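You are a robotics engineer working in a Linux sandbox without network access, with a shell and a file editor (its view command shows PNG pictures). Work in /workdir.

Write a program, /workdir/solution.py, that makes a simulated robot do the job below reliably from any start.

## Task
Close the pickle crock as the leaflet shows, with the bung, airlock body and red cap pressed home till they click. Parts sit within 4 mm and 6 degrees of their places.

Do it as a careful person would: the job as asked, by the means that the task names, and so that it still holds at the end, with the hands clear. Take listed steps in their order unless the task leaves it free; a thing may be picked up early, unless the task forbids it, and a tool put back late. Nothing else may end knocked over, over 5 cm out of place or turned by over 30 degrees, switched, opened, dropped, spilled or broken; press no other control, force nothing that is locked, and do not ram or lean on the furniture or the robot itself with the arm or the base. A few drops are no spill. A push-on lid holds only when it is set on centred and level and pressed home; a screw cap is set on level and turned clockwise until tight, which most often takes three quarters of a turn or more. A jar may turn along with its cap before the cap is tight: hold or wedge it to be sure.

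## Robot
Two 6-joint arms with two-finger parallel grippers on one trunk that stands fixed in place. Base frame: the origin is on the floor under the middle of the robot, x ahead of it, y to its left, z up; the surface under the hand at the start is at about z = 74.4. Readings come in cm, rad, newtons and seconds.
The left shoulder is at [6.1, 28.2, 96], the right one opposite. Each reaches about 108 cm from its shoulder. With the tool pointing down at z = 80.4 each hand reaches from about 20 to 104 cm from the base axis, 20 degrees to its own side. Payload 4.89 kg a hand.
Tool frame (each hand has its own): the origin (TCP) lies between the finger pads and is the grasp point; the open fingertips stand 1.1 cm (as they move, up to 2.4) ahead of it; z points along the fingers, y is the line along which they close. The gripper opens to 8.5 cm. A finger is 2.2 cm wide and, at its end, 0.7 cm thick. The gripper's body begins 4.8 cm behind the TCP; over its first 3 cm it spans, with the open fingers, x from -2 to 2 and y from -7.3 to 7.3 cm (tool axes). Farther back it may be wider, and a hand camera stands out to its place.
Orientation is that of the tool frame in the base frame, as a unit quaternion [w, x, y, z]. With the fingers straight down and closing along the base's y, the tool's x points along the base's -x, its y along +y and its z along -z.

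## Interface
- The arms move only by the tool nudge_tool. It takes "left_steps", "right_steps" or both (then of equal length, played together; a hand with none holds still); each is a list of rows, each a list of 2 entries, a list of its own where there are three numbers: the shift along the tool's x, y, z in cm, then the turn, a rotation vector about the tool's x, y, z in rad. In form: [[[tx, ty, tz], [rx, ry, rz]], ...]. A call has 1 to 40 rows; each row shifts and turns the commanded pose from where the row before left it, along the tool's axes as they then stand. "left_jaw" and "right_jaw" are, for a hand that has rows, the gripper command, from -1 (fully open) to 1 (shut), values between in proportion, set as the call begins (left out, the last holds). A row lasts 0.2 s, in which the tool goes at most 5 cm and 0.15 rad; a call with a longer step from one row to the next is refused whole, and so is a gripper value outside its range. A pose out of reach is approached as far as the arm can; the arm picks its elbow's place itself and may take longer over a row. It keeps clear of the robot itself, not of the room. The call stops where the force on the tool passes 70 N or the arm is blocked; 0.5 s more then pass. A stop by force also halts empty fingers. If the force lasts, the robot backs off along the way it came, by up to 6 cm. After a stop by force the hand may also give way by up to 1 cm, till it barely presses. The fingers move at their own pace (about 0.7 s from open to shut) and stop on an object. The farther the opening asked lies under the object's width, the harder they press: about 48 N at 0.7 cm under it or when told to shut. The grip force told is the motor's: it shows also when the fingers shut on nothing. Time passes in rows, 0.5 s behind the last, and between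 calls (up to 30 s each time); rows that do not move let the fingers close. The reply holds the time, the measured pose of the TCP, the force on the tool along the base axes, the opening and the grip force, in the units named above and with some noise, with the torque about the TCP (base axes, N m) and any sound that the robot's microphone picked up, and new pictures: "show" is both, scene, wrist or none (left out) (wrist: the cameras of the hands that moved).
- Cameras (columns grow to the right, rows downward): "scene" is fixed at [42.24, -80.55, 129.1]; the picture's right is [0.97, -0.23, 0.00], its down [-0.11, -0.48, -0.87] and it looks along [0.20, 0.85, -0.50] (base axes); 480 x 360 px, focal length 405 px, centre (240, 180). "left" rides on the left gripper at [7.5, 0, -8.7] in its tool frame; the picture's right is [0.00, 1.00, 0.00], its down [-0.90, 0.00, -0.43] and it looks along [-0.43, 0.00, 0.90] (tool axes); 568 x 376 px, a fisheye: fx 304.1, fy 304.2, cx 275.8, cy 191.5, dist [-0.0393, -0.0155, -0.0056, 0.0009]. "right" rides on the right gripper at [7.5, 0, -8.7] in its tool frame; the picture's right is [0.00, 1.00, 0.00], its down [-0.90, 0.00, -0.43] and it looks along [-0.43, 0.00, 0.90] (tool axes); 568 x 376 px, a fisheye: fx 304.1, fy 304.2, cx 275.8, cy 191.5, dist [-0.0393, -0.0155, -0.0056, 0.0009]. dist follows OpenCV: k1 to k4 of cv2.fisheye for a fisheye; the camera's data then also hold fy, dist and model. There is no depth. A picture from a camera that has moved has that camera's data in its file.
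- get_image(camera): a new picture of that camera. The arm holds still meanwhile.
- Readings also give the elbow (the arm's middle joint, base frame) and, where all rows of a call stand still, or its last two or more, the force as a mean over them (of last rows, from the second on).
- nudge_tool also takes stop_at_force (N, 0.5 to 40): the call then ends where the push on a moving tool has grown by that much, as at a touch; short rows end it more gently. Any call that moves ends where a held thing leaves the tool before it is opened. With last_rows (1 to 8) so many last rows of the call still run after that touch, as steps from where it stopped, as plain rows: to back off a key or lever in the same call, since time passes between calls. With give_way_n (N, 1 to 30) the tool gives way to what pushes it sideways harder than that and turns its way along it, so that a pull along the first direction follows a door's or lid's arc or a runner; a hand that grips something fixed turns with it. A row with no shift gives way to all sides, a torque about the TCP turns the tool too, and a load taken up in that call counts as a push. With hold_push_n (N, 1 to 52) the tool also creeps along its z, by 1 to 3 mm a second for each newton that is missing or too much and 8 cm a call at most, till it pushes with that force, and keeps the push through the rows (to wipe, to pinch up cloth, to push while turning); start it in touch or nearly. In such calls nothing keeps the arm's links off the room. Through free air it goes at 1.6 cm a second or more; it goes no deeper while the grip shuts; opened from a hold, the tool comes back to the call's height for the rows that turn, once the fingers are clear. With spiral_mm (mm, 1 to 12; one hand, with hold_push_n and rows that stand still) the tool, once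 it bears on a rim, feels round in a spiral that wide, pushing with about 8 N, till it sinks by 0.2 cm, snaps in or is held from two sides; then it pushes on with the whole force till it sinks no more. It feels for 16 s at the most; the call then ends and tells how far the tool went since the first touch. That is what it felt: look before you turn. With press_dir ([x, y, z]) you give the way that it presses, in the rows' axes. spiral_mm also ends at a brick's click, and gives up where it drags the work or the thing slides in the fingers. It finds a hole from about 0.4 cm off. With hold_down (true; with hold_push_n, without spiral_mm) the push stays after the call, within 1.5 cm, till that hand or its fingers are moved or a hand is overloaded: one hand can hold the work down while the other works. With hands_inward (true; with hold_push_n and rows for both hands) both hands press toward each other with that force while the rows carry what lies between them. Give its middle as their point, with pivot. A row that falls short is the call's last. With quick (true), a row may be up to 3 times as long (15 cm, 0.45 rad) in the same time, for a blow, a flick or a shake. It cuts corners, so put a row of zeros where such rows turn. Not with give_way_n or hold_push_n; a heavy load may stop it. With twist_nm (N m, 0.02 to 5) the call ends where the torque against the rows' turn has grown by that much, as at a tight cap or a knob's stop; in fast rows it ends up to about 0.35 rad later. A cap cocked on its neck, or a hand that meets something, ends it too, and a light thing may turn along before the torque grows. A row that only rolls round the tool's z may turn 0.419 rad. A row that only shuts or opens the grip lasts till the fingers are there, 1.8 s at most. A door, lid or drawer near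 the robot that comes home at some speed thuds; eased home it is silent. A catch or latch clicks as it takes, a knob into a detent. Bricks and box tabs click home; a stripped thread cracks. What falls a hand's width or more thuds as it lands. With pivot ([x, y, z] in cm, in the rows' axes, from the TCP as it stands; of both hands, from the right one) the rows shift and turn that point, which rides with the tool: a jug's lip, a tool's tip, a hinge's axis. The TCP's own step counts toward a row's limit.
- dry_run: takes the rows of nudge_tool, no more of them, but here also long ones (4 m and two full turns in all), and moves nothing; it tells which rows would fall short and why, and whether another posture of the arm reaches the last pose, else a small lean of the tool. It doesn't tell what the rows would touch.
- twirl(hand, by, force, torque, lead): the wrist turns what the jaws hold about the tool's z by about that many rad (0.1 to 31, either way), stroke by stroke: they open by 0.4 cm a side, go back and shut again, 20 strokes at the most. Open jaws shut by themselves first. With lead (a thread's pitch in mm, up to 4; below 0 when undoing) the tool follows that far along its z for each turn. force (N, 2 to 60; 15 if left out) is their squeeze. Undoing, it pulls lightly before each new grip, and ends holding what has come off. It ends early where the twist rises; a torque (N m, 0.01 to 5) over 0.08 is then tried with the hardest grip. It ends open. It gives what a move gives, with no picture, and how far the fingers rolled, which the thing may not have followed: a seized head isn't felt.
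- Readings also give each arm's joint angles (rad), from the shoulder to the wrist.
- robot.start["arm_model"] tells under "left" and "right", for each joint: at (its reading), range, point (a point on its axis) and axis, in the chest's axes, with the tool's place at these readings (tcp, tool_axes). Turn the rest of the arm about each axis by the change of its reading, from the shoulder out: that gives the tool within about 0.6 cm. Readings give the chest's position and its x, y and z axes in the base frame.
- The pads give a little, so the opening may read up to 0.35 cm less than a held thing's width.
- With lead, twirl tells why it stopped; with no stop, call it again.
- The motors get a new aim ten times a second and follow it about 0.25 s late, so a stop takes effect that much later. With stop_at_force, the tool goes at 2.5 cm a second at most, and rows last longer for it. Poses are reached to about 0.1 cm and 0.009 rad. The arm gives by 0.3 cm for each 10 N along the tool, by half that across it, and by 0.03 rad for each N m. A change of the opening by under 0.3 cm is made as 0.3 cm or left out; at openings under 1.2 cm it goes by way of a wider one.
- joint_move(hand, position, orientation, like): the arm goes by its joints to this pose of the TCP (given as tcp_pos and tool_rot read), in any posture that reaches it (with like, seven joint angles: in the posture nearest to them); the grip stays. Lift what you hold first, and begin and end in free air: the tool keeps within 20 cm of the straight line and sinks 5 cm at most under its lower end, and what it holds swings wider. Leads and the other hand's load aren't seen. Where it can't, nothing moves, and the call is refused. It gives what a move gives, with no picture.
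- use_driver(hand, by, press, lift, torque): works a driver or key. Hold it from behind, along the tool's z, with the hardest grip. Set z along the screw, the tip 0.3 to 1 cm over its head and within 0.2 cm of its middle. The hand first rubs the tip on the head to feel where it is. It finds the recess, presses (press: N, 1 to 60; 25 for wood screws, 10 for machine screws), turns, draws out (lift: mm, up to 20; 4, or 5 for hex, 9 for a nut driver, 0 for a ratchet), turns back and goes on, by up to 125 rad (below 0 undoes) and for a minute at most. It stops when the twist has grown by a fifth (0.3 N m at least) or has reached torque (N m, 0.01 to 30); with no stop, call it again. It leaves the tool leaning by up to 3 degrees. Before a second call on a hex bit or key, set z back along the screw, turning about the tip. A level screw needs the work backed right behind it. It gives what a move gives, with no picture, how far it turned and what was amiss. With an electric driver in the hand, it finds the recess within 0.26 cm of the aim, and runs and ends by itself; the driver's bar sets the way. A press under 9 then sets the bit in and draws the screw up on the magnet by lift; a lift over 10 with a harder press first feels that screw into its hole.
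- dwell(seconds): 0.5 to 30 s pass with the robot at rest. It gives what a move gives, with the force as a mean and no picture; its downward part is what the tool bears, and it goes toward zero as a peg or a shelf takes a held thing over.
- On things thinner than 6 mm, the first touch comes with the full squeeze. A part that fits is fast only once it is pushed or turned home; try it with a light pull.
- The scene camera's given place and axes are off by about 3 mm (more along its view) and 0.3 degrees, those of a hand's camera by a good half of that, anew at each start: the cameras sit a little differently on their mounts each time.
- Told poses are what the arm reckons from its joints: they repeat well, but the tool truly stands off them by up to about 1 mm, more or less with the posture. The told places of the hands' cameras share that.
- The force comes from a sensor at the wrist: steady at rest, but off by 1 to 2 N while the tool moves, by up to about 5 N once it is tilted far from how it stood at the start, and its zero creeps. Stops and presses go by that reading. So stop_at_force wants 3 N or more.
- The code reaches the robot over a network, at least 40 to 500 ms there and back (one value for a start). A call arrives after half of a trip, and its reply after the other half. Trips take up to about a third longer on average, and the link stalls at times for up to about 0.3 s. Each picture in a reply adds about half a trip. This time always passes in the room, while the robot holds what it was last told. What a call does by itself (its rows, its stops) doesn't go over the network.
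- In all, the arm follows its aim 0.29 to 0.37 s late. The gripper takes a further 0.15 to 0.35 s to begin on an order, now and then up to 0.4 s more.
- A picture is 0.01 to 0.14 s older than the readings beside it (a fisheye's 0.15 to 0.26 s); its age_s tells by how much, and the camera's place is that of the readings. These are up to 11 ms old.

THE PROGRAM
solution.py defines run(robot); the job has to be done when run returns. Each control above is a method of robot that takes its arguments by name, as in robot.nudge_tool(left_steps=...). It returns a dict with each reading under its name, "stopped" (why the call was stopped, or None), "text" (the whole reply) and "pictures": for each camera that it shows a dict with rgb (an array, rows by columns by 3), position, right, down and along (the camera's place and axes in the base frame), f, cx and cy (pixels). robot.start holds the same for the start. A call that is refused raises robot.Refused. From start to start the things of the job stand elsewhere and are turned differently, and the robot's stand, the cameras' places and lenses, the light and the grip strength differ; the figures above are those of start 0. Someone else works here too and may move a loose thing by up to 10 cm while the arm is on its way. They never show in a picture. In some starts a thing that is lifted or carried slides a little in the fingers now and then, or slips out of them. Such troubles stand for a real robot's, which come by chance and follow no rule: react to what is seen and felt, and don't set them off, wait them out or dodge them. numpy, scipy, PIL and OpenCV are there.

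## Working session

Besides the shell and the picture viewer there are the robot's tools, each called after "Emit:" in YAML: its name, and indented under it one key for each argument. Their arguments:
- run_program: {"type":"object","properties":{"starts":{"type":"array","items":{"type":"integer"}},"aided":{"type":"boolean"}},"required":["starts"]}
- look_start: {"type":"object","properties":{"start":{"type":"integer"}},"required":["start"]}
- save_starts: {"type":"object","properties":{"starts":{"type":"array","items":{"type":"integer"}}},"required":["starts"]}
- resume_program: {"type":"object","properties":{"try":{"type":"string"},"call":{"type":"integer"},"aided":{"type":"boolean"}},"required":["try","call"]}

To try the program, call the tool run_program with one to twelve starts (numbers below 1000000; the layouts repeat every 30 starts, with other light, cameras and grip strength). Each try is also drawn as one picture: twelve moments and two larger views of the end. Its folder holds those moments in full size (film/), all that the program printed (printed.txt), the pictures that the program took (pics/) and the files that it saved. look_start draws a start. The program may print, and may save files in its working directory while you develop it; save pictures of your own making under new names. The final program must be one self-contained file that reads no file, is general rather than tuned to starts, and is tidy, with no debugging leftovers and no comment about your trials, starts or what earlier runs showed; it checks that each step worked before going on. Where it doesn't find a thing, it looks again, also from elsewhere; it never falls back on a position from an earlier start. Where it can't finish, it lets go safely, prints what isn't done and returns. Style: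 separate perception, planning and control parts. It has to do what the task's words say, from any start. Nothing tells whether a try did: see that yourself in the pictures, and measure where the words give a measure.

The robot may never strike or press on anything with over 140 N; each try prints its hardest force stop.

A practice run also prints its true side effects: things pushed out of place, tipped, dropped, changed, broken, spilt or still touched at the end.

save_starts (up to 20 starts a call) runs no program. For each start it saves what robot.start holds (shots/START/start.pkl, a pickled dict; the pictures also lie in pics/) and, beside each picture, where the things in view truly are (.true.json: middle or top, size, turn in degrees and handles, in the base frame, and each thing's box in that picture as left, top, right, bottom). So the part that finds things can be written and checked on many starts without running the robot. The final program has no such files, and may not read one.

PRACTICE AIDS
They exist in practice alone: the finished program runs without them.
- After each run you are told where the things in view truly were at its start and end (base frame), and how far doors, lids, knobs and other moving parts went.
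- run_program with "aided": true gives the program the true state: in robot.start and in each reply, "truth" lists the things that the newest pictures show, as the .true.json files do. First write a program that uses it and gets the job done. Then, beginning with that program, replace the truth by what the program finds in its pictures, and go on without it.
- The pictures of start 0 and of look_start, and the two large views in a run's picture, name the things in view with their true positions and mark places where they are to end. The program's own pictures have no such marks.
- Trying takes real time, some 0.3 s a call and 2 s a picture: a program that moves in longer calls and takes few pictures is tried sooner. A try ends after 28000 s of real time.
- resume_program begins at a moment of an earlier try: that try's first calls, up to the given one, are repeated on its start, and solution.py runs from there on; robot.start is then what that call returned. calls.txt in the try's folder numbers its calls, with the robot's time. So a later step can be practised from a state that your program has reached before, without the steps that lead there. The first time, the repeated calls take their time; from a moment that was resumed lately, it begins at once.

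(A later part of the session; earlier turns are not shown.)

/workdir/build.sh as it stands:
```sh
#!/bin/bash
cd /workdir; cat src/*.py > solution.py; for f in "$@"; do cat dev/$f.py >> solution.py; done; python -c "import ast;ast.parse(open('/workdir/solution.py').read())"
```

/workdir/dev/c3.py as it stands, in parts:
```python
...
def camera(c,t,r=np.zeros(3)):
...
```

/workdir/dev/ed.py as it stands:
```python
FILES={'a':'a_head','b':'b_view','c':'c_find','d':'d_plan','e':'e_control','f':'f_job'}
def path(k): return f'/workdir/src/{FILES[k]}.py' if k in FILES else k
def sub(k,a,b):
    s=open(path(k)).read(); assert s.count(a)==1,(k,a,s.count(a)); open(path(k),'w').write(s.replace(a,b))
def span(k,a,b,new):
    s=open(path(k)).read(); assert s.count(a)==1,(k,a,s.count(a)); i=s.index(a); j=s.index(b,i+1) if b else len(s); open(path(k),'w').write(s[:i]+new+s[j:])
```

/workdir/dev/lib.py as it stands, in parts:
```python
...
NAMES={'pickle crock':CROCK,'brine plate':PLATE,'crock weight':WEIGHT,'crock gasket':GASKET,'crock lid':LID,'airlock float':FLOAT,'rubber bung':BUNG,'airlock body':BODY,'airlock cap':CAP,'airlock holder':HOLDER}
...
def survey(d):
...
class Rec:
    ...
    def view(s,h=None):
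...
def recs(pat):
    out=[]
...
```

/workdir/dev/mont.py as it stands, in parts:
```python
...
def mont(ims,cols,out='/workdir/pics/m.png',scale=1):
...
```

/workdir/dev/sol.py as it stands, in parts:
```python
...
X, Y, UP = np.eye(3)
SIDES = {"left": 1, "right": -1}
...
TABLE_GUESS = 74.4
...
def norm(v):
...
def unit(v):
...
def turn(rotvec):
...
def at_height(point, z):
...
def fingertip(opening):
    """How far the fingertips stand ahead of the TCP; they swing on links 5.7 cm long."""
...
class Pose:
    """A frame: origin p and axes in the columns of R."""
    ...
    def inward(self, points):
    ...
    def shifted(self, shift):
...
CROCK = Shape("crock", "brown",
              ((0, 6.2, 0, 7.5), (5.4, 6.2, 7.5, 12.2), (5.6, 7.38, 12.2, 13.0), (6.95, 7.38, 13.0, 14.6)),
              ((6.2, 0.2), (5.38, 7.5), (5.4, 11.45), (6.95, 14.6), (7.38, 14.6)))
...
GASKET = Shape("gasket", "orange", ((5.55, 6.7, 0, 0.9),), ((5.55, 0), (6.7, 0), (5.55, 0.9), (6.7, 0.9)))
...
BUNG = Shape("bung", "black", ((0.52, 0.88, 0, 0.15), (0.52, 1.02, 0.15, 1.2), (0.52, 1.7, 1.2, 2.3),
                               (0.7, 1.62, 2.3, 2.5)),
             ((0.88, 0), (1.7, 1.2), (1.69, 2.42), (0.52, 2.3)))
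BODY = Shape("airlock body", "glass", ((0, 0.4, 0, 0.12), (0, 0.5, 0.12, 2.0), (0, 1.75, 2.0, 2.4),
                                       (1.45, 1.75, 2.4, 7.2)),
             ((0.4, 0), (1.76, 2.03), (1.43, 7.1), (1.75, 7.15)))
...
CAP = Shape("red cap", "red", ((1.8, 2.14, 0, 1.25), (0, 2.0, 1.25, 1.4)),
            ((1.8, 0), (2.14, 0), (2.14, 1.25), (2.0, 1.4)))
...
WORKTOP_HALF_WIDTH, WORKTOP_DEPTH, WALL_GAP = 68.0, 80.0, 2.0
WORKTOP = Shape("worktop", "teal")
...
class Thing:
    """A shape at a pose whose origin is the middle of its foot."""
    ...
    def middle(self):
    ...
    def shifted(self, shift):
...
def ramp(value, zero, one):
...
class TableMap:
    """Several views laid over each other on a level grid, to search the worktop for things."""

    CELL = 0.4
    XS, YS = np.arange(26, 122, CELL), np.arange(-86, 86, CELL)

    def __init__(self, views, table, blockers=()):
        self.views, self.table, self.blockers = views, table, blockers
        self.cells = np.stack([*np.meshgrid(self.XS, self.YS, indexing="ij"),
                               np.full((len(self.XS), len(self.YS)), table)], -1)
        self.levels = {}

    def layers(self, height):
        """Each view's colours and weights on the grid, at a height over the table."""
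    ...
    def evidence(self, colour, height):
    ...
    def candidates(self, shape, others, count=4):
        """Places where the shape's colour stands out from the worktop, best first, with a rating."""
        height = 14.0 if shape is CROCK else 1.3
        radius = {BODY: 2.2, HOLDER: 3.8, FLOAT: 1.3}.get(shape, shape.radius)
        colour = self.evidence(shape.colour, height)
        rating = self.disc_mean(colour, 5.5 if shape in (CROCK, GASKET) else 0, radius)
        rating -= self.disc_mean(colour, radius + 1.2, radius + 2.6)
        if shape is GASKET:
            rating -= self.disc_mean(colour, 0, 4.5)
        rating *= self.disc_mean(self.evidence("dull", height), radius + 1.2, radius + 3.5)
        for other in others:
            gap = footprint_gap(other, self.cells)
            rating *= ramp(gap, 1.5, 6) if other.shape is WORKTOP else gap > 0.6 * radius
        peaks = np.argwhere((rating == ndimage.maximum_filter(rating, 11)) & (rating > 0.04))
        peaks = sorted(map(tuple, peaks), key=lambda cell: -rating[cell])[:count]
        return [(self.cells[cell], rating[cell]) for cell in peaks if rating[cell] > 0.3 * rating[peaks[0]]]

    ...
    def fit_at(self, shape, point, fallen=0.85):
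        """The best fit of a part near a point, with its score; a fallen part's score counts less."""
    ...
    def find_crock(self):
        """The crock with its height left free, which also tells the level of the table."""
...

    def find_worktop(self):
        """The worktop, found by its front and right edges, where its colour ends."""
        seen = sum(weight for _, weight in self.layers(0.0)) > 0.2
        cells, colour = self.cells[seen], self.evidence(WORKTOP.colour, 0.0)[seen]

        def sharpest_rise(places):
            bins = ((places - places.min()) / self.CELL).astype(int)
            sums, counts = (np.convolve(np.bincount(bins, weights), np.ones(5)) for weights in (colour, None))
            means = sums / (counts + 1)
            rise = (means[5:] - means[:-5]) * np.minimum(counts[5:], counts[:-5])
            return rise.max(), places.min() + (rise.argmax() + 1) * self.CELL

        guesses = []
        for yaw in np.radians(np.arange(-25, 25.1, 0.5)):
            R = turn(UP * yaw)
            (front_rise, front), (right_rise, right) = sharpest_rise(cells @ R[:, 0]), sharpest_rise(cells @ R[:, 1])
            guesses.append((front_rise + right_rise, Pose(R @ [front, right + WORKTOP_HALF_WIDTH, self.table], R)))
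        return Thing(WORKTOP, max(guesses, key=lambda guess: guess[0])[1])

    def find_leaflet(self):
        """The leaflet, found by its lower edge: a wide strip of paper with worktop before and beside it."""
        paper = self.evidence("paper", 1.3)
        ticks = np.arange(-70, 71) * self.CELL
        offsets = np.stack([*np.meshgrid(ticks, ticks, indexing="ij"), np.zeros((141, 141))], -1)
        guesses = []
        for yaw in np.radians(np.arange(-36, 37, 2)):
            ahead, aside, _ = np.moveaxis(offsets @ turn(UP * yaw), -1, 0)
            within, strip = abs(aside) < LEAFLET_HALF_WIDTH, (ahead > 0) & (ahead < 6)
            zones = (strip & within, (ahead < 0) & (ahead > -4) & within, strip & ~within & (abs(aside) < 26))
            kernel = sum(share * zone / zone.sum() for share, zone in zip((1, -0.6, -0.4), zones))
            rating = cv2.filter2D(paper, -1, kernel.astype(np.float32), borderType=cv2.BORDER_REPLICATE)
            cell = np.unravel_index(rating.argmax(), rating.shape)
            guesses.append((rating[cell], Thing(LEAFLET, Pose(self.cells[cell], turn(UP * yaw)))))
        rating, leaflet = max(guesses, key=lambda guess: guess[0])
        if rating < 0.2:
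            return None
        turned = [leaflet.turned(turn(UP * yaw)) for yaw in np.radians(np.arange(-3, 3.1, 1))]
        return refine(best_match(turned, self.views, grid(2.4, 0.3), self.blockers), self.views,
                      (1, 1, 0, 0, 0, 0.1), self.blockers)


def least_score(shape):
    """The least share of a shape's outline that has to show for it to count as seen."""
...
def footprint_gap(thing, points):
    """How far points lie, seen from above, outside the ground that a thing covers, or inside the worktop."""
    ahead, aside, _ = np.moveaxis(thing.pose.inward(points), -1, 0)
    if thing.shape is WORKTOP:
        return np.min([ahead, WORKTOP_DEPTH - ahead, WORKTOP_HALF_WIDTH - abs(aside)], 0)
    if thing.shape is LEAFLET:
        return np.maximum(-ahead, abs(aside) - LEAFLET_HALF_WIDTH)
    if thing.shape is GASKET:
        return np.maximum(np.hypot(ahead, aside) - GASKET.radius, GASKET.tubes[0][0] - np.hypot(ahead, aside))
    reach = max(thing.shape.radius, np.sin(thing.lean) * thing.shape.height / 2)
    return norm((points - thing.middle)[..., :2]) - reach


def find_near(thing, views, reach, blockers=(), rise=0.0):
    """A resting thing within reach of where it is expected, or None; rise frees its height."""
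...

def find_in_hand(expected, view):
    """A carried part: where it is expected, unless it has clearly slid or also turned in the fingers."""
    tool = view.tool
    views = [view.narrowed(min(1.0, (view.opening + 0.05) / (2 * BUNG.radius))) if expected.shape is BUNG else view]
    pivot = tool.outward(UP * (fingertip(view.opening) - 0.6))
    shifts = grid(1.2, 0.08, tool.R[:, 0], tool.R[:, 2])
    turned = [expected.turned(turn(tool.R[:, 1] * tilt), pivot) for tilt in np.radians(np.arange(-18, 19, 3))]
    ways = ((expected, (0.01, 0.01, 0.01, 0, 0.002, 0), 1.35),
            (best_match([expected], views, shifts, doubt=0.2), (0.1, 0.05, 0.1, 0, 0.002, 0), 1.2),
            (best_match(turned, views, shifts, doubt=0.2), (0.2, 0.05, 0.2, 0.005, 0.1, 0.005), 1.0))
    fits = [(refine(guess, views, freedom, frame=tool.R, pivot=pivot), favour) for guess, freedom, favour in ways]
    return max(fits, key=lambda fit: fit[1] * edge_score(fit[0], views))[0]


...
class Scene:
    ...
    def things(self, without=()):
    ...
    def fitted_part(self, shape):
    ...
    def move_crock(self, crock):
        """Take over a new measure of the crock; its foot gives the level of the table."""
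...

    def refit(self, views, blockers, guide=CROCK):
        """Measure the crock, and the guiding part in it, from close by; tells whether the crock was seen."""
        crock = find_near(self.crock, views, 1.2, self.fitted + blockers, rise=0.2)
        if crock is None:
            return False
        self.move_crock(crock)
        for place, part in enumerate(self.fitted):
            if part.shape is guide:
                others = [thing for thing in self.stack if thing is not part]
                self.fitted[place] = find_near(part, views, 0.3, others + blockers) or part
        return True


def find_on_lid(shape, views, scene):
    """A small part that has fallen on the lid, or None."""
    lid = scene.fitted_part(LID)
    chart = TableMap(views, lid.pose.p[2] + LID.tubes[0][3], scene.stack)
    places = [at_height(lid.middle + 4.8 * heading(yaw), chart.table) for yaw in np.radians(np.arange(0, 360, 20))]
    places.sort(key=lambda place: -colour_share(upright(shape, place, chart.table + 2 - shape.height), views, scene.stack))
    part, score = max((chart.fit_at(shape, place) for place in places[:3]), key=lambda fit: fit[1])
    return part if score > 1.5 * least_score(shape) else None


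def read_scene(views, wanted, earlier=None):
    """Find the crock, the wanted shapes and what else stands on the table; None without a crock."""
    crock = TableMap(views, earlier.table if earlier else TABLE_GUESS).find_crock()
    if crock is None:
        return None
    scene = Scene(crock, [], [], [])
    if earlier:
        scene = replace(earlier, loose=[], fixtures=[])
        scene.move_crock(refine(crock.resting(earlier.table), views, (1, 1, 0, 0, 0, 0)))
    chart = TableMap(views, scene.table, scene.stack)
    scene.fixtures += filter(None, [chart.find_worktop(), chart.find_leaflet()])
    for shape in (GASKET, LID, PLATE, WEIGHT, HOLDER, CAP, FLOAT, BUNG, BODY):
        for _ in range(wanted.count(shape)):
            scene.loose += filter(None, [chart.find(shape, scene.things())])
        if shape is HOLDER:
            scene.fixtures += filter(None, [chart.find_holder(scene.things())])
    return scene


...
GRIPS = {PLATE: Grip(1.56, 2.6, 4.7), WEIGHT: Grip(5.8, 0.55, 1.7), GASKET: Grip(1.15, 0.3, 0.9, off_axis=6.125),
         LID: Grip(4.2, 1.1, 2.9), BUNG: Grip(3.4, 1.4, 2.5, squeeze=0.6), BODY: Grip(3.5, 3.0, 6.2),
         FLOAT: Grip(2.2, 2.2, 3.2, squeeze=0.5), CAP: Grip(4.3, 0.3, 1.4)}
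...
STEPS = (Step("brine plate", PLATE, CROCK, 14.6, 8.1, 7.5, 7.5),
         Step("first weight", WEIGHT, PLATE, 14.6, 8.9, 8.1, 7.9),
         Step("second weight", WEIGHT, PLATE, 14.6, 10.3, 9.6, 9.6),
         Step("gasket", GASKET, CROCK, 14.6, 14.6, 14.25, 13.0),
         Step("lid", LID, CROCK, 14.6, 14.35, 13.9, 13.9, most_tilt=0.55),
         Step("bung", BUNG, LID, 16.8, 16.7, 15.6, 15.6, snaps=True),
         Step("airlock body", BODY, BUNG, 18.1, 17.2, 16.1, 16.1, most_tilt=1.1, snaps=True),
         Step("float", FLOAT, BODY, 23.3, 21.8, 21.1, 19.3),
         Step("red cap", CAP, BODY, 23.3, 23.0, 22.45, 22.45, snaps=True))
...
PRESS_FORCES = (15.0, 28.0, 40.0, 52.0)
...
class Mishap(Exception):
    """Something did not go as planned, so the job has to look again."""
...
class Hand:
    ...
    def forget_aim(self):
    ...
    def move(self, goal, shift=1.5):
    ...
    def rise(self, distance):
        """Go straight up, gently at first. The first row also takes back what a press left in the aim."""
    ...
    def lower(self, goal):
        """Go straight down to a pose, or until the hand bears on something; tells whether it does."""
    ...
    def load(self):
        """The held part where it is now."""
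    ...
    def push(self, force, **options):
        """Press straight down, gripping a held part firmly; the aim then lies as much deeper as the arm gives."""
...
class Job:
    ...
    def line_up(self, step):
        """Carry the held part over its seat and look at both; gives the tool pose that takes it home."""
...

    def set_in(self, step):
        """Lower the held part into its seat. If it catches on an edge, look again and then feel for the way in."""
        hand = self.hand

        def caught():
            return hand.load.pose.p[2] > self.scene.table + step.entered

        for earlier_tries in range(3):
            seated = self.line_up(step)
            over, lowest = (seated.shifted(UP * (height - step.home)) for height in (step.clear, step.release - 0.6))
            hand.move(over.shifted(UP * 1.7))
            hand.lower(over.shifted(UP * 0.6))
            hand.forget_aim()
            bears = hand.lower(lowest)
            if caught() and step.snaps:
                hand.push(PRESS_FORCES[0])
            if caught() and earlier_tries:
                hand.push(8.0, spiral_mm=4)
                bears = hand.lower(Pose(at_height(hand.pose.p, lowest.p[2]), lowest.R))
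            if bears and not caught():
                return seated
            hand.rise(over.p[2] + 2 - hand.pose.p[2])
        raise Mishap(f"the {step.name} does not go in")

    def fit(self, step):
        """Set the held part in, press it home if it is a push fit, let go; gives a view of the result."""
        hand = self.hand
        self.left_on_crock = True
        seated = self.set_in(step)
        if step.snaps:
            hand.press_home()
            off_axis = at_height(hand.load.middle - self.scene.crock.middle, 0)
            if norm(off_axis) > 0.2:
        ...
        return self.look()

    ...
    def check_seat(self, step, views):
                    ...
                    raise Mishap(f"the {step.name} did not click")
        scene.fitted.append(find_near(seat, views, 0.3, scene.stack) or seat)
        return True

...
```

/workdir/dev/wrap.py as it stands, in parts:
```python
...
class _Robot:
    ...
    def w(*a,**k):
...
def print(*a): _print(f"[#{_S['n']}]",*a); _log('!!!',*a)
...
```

```bash
cd /workdir/dev && python - <<'E'
from ed import *
sub('c','''    if thing.shape is GASKET:
        return np.maximum(np.hypot(ahead, aside) - GASKET.radius, GASKET.tubes[0][0] - np.hypot(ahead, aside))
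''','')
sub('c','''            rating *= ramp(gap, 1.5, 6) if other.shape is WORKTOP else gap > 0.6 * radius
''','''            in_ring = (other.shape is GASKET) & (gap < -2 - radius)
            rating *= ramp(gap, 1.5, 6) if other.shape is WORKTOP else (gap > 0.6 * radius) | in_ring
''')
span('c','    def refit(self','def find_on_lid','''    def refit(self, views, blockers, guide=CROCK):
        """Measure the crock, and the guiding part in it, from close by; tells whether the crock was seen.

        While the crock is bare, enough of it shows to tell its distance too.
        """
        bare = self.fitted_part(GASKET) is None
        crock = find_near(self.crock, views, 1.2, self.fitted + blockers, rise=0.2 * bare)
        if crock is None:
            return False
        self.move_crock(crock if bare else across_sight(self.crock, crock, views))
        for place, part in enumerate(self.fitted):
            if part.shape is guide:
                self.fitted[place] = self.measured(part, views, blockers)
        return True

    def measured(self, part, views, blockers=()):
        """A part in the crock, with its place corrected as far as the views tell."""
        found = find_near(part, views, 0.3, [thing for thing in self.stack if thing is not part] + list(blockers))
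        return across_sight(part, found, views) if found else part


''')
sub('c','''def find_in_hand(''','''def across_sight(thing, found, views):
    """A picture tells little along its line of sight, so a small shift counts only across that line."""
    shift = found.middle - thing.middle
    sight = unit(thing.point(thing.shape.height) - views[0].camera.p)
    return found if norm(shift) > 0.8 else thing.shifted(at_height(shift - (shift @ sight) * sight, 0))


def find_in_hand(''')
sub('f','scene.fitted.append(find_near(seat, views, 0.3, scene.stack) or seat)','scene.fitted.append(scene.measured(seat, views))')
sub('d','23.3, 21.8, 21.1, 19.3','23.3, 22.0, 21.1, 19.3')
sub('d','14.6, 14.6, 14.25, 13.0','14.6, 14.5, 14.25, 13.0')
span('f','    def set_in(self, step):','    def fit(self','''    def caught(self, step):
        """Whether the held part is still outside its seat, and not just because the fingertips bear on the rim."""
        hand = self.hand
        foot = hand.load.pose.p[2]
        if step.release > step.home:
            foot = min(foot, hand.pose.p[2] - fingertip(hand.opening) - GRIPS[step.shape].low)
        return foot > self.scene.table + step.entered

    def set_in(self, step):
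        """Lower the held part into its seat; if it catches on an edge, feel for the way in or look again.

        The cap is not felt in at once: that would drag the airlock aside, and its skirt guides it under a push.
        """
        hand = self.hand
        for earlier_tries in range(3):
            seated = self.line_up(step)
            over, lowest = seated.shifted(UP * (step.clear - step.home)), seated.shifted(UP * -0.6)
            hand.move(over.shifted(UP * 1.7))
            hand.lower(over.shifted(UP * 0.6))
            hand.forget_aim()
            bears = hand.lower(lowest)
            if self.caught(step) and step.shape is CAP:
                hand.push(PRESS_FORCES[0])
            if self.caught(step) and (earlier_tries or step.shape in (BUNG, BODY)):
                hand.push(8.0, spiral_mm=4)
                bears = hand.lower(Pose(at_height(hand.pose.p, lowest.p[2]), lowest.R))
            if (bears or hand.clicked) and not self.caught(step):
                return seated
            hand.rise(over.p[2] + 2 - hand.pose.p[2])
        raise Mishap(f"the {step.name} does not go in")

''')
E
ls ../runs/*/views.pkl | wc -l; cat > s1.py <<'E'
from lib import *
from multiprocessing import Pool
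def views_of(d):
    if glob.glob(d+'/views.pkl'): return survey(d)
    R=[r for r in recs(d.split('/')[-1]) if r.n<=4]
    T={(t['name'],round(t['centre'][0]/3),round(t['centre'][1]/3)):t for r in R for t in r.rep['truth']}
    return [r.view(h) for h in SIDES for r in R],list(T.values())
def one(d):
    V,T=views_of(d)
    if not T: return d+' no truth'
    log=[]; orig=TableMap.find
    def find(s,shape,others=()):
        c=[]
        for point,rating in s.candidates(shape,others):
            th,sc=s.fit_at(shape,point,fallen=.75); c.append((sc*np.sqrt(rating),sc,rating,th))
        c.sort(key=lambda x:-x[0]); ok=[x for x in c if x[1]>least_score(shape)]
        tr=[np.array(t['centre']) for t in T if NAMES.get(t['name']) is shape]
        good=lambda x:any(norm(x[3].middle-t)<1 for t in tr)
        g=[x for x in c if good(x)]; b=[x for x in c if not good(x)]
        if not g or g[0][1]<1.3*least_score(shape) or (b and b[0][0]>.55*g[0][0]):
            log.append(f"{shape.name}: "+('BAD ' if not(ok and good(ok[0])) else '')+' '.join(f"{'+' if good(x) else '-'}sc{x[1]:.2f}/r{x[2]:.2f}" for x in c[:3]))
        return ok[0][3] if ok else None
    TableMap.find=find
    sc=read_scene(V,[s.shape for s in STEPS]); TableMap.find=orig
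    return d.split('/')[-1]+' '+'; '.join(log) if log else ''
if __name__=='__main__':
    D=[d for p in sys.argv[1:] for d in sorted(glob.glob('/workdir/runs/'+p))]
    with Pool(2) as p:
        for l in p.imap(one,D):
            if l: print(l)
    print(len(D))
E
time python s1.py '008*' '010*' '012*'
```

```text
15
008_start65 airlock body: +sc0.20/r0.28 -sc0.16/r0.27 -sc0.12/r0.15
008_start82 airlock body: BAD -sc0.29/r0.53 -sc0.16/r0.25
008_start84 bung: +sc0.25/r0.73
012_start6 gasket: BAD ; lid: BAD ; brine plate: BAD -sc0.03/r0.07 -sc0.03/r0.04 -sc0.02/r0.07; weight: BAD ; weight: BAD ; red cap: BAD ; float: BAD ; bung: BAD ; airlock body: BAD 
28
real	1m50.307s
user	3m27.599s
sys	0m2.346s
```

```bash
cd /workdir/dev && cat > s2.py <<'E'
from s1 import *
ims=[]
for d in sys.argv[1:]:
    V,T=views_of('/workdir/runs/'+d); sc=read_scene(V,[s.shape for s in STEPS])
    print(d,[(t.shape.name[-5:],t.middle.round(1).tolist(),round(np.degrees(np.arctan2(t.pose.R[1,0],t.pose.R[0,0])))) for t in sc.things()])
    print([(t['name'][-5:],t['centre'],t['yaw']) for t in T if t['name'] in('airlock body','pickle crock') or t['name'] not in NAMES])
    ch=TableMap(V,sc.table,sc.stack); L=ch.layers(0.0)
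    im=sum(c*w[...,None] for c,w in L)/(sum(w for c,w in L)[...,None]+1e-3)
    ims.append(cv2.resize(im.clip(0,255).astype(np.uint8)[::-1,::-1,::-1],None,fx=2,fy=2))
mont(ims,2)
E
python s2.py 008_start82 012_start6; grep read_scene ../runs/012_start6/log.txt
```

```text
008_start82 [('crock', [63.9, 12.2, 82.2], 0), ('asket', [82.6, 35.4, 75.3], 0), ('lid', [91.2, 13.3, 76.3], 0), ('plate', [52.3, 28.2, 77.4], 0), ('eight', [71.4, 49.9, 75.7], 0), ('eight', [83.8, 52.6, 75.7], 0), ('d cap', [55.0, -6.9, 75.6], 0), ('float', [69.7, 27.5, 76.5], 0), ('bung', [96.0, -1.8, 76.1], 0), (' body', [79.2, 1.7, 76.6], 99), ('rktop', [37.5, 17.9, 74.9], 12), ('aflet', [99.8, 26.4, 74.9], 13), ('older', [83.6, -4.8, 76.1], 0)]
[('crock', [64.1, 12.2, 82.1], -99.0), (' body', [79.1, 3.6, 76.6], -172.0)]
012_start6 [('crock', [58.1, -20.5, 81.4], 0), ('rktop', [61.8, 125.7, 74.1], -11), ('aflet', [97.5, -16.8, 74.1], -12)]
[('crock', [58.1, -20.5, 81.5], -108.0), (' body', [81.3, -26.9, 76.0], 90.0), ('aflet', [106.5, -18.8, 87.5], -102.0)]
    read_scene table 74.15 crock[ 58.1 -20.5]; asket[88.1 -0.3]; lid[ 80.2 -39.4]; plate[57.7  3.6]; eight[74.1  9.2]; eight[71.2 -6.3]; d cap[ 51.4 -43.6]; float[ 71.7 -20.1]; bung[ 63.8 -59.7];  body[ 81.3 -26.9]L90; rktop[ 35.3 -10.6]; aflet[ 97.5 -16.8]; older[ 68.  -50.4]
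```

View /workdir/pics/m.png

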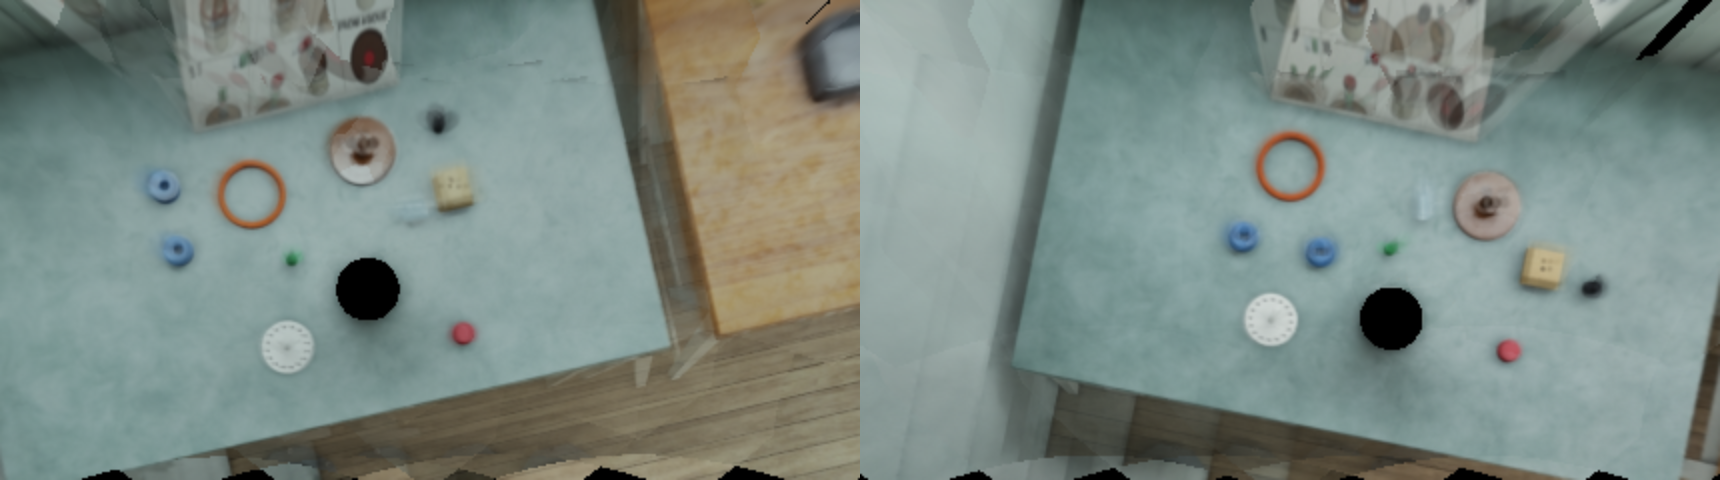

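```bash
cd /workdir/dev && python - <<'E'
from ed import *
span('c','    def find_worktop(self):','    def find_leaflet','''    def find_worktop(self):
        """The worktop in front of the robot, found by its front and side edges, where its colour ends."""
        seen = sum(weight for _, weight in self.layers(0.0)) > 0.2
        cells, colour = self.cells[seen], self.evidence(WORKTOP.colour, 0.0)[seen]

        def rises(direction, places):
            """How clearly the colour sets in at lines across a direction."""
            along = cells @ direction
            order = along.argsort()
            marks = np.searchsorted(along[order], places + np.array([[-2.0], [0.0], [2.0]]))
            sums, counts = np.diff(np.r_[0, colour[order].cumsum()][marks], axis=0), np.diff(marks, axis=0)
            return np.diff(sums / (counts + 1), axis=0)[0] * counts.min(0)

        fronts, middles = np.arange(25, 50, self.CELL), np.arange(-25, 25, self.CELL)
        guesses = []
        for R in turn(UP * np.radians(np.arange(-25, 25.1, 0.5))[:, None]):
            front = rises(R[:, 0], fronts)
            sides = rises(R[:, 1], middles - WORKTOP_HALF_WIDTH) - rises(R[:, 1], middles + WORKTOP_HALF_WIDTH)
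            origin = R @ [fronts[front.argmax()], middles[sides.argmax()], self.table]
            guesses.append((front.max() + sides.max(), Pose(origin, R)))
        return Thing(WORKTOP, max(guesses, key=lambda guess: guess[0])[1])

''')
E
cat > s3.py <<'E'
from s1 import *
def f(d):
    V,T=views_of(d); c=TableMap(V,TABLE_GUESS).find_crock(); ch=TableMap(V,c.pose.p[2],[c]); t=time.time(); w=ch.find_worktop(); t=time.time()-t; l=ch.find_leaflet()
    return f"{d[-7:]} {(w.pose.p@w.pose.R)[:2].round(1)} y{np.degrees(np.arctan2(w.pose.R[1,0],w.pose.R[0,0])):.0f} leaf{w.pose.inward(l.pose.p)[:2].round(0)} {t:.1f}s"
if __name__=='__main__':
    with Pool(2) as p: print(' | '.join(p.map(f,[d for q in sys.argv[1:] for d in sorted(glob.glob('/workdir/runs/'+q))])))
E
python s3.py '008*' '010*' '012*'
```

```text
start60 [31.4 -9. ] y12 leaf[60. 10.] 1.3s | start61 [43.8  6.6] y14 leaf[63. -3.] 1.3s | start62 [28.2  8.6] y-9 leaf[ 63. -10.] 1.3s | start63 [39.4 -0.2] y2 leaf[64.  1.] 1.3s | start65 [38.2 -6.2] y6 leaf[62.  7.] 1.3s | start70 [42.2 -0.2] y12 leaf[65.  3.] 1.3s | start72 [35.8  5.8] y-14 leaf[63.  3.] 1.2s | start73 [30.6 21. ] y-12 leaf[62. -0.] 1.3s | start82 [40.2  9.4] y12 leaf[63. -5.] 1.3s | start83 [33.4 12.2] y-11 leaf[63. -1.] 1.4s | start84 [48.6  2.2] y8 leaf[ 60. -11.] 1.2s | start87 [40.2 -3. ] y10 leaf[61. -3.] 1.2s | _start0 [31.4 -8.6] y12 leaf[60.  9.] 1.1s | _start1 [43.8  6.6] y14 leaf[63. -3.] 1.2s | start13 [30.6 21. ] y-12 leaf[63. -0.] 1.3s | start24 [48.6  2.6] y7 leaf[ 61. -11.] 1.3s | start27 [39.8 -3. ] y10 leaf[61. -3.] 1.2s | _start4 [34.6 -1.8] y-9 leaf[63.  4.] 1.1s | start10 [42.6 -0.2] y12 leaf[63.  3.] 1.2s | start11 [32.6 13. ] y-13 leaf[ 64. -10.] 1.2s | start12 [35.8  5.8] y-14 leaf[63.  3.] 1.4s | _start2 [27.8  8.6] y-9 leaf[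 63. -10.] 1.2s | _start3 [39.4 -0.6] y2 leaf[64.  1.] 1.2s | _start5 [38.6 -5.4] y6 leaf[61.  7.] 1.2s | _start6 [36.6 -4.2] y-11 leaf[62.  6.] 1.2s | _start7 [42.2  1.8] y14 leaf[62. 11.] 1.2s | _start8 [35.8  1.8] y-7 leaf[65. -1.] 1.3s | _start9 [32.2  5. ] y0 leaf[65.  1.] 1.2s
```

```bash
cd /workdir/dev && python - <<'E'
from ed import *
sub('c','np.arange(25, 50, self.CELL), np.arange(-25, 25, self.CELL)','np.arange(22, 56, self.CELL), np.arange(-30, 30, self.CELL)')
sub('c','np.arange(26, 122, CELL)','np.arange(22, 122, CELL)')
sub('c','''    scene.fixtures += filter(None, [chart.find_worktop(), chart.find_leaflet()])
''','''    scene.fixtures += filter(None, [earlier.fixtures[0] if earlier else chart.find_worktop(), chart.find_leaflet()])
''')
E
cd .. && ./build.sh wrap
```

```text
(no output)
```

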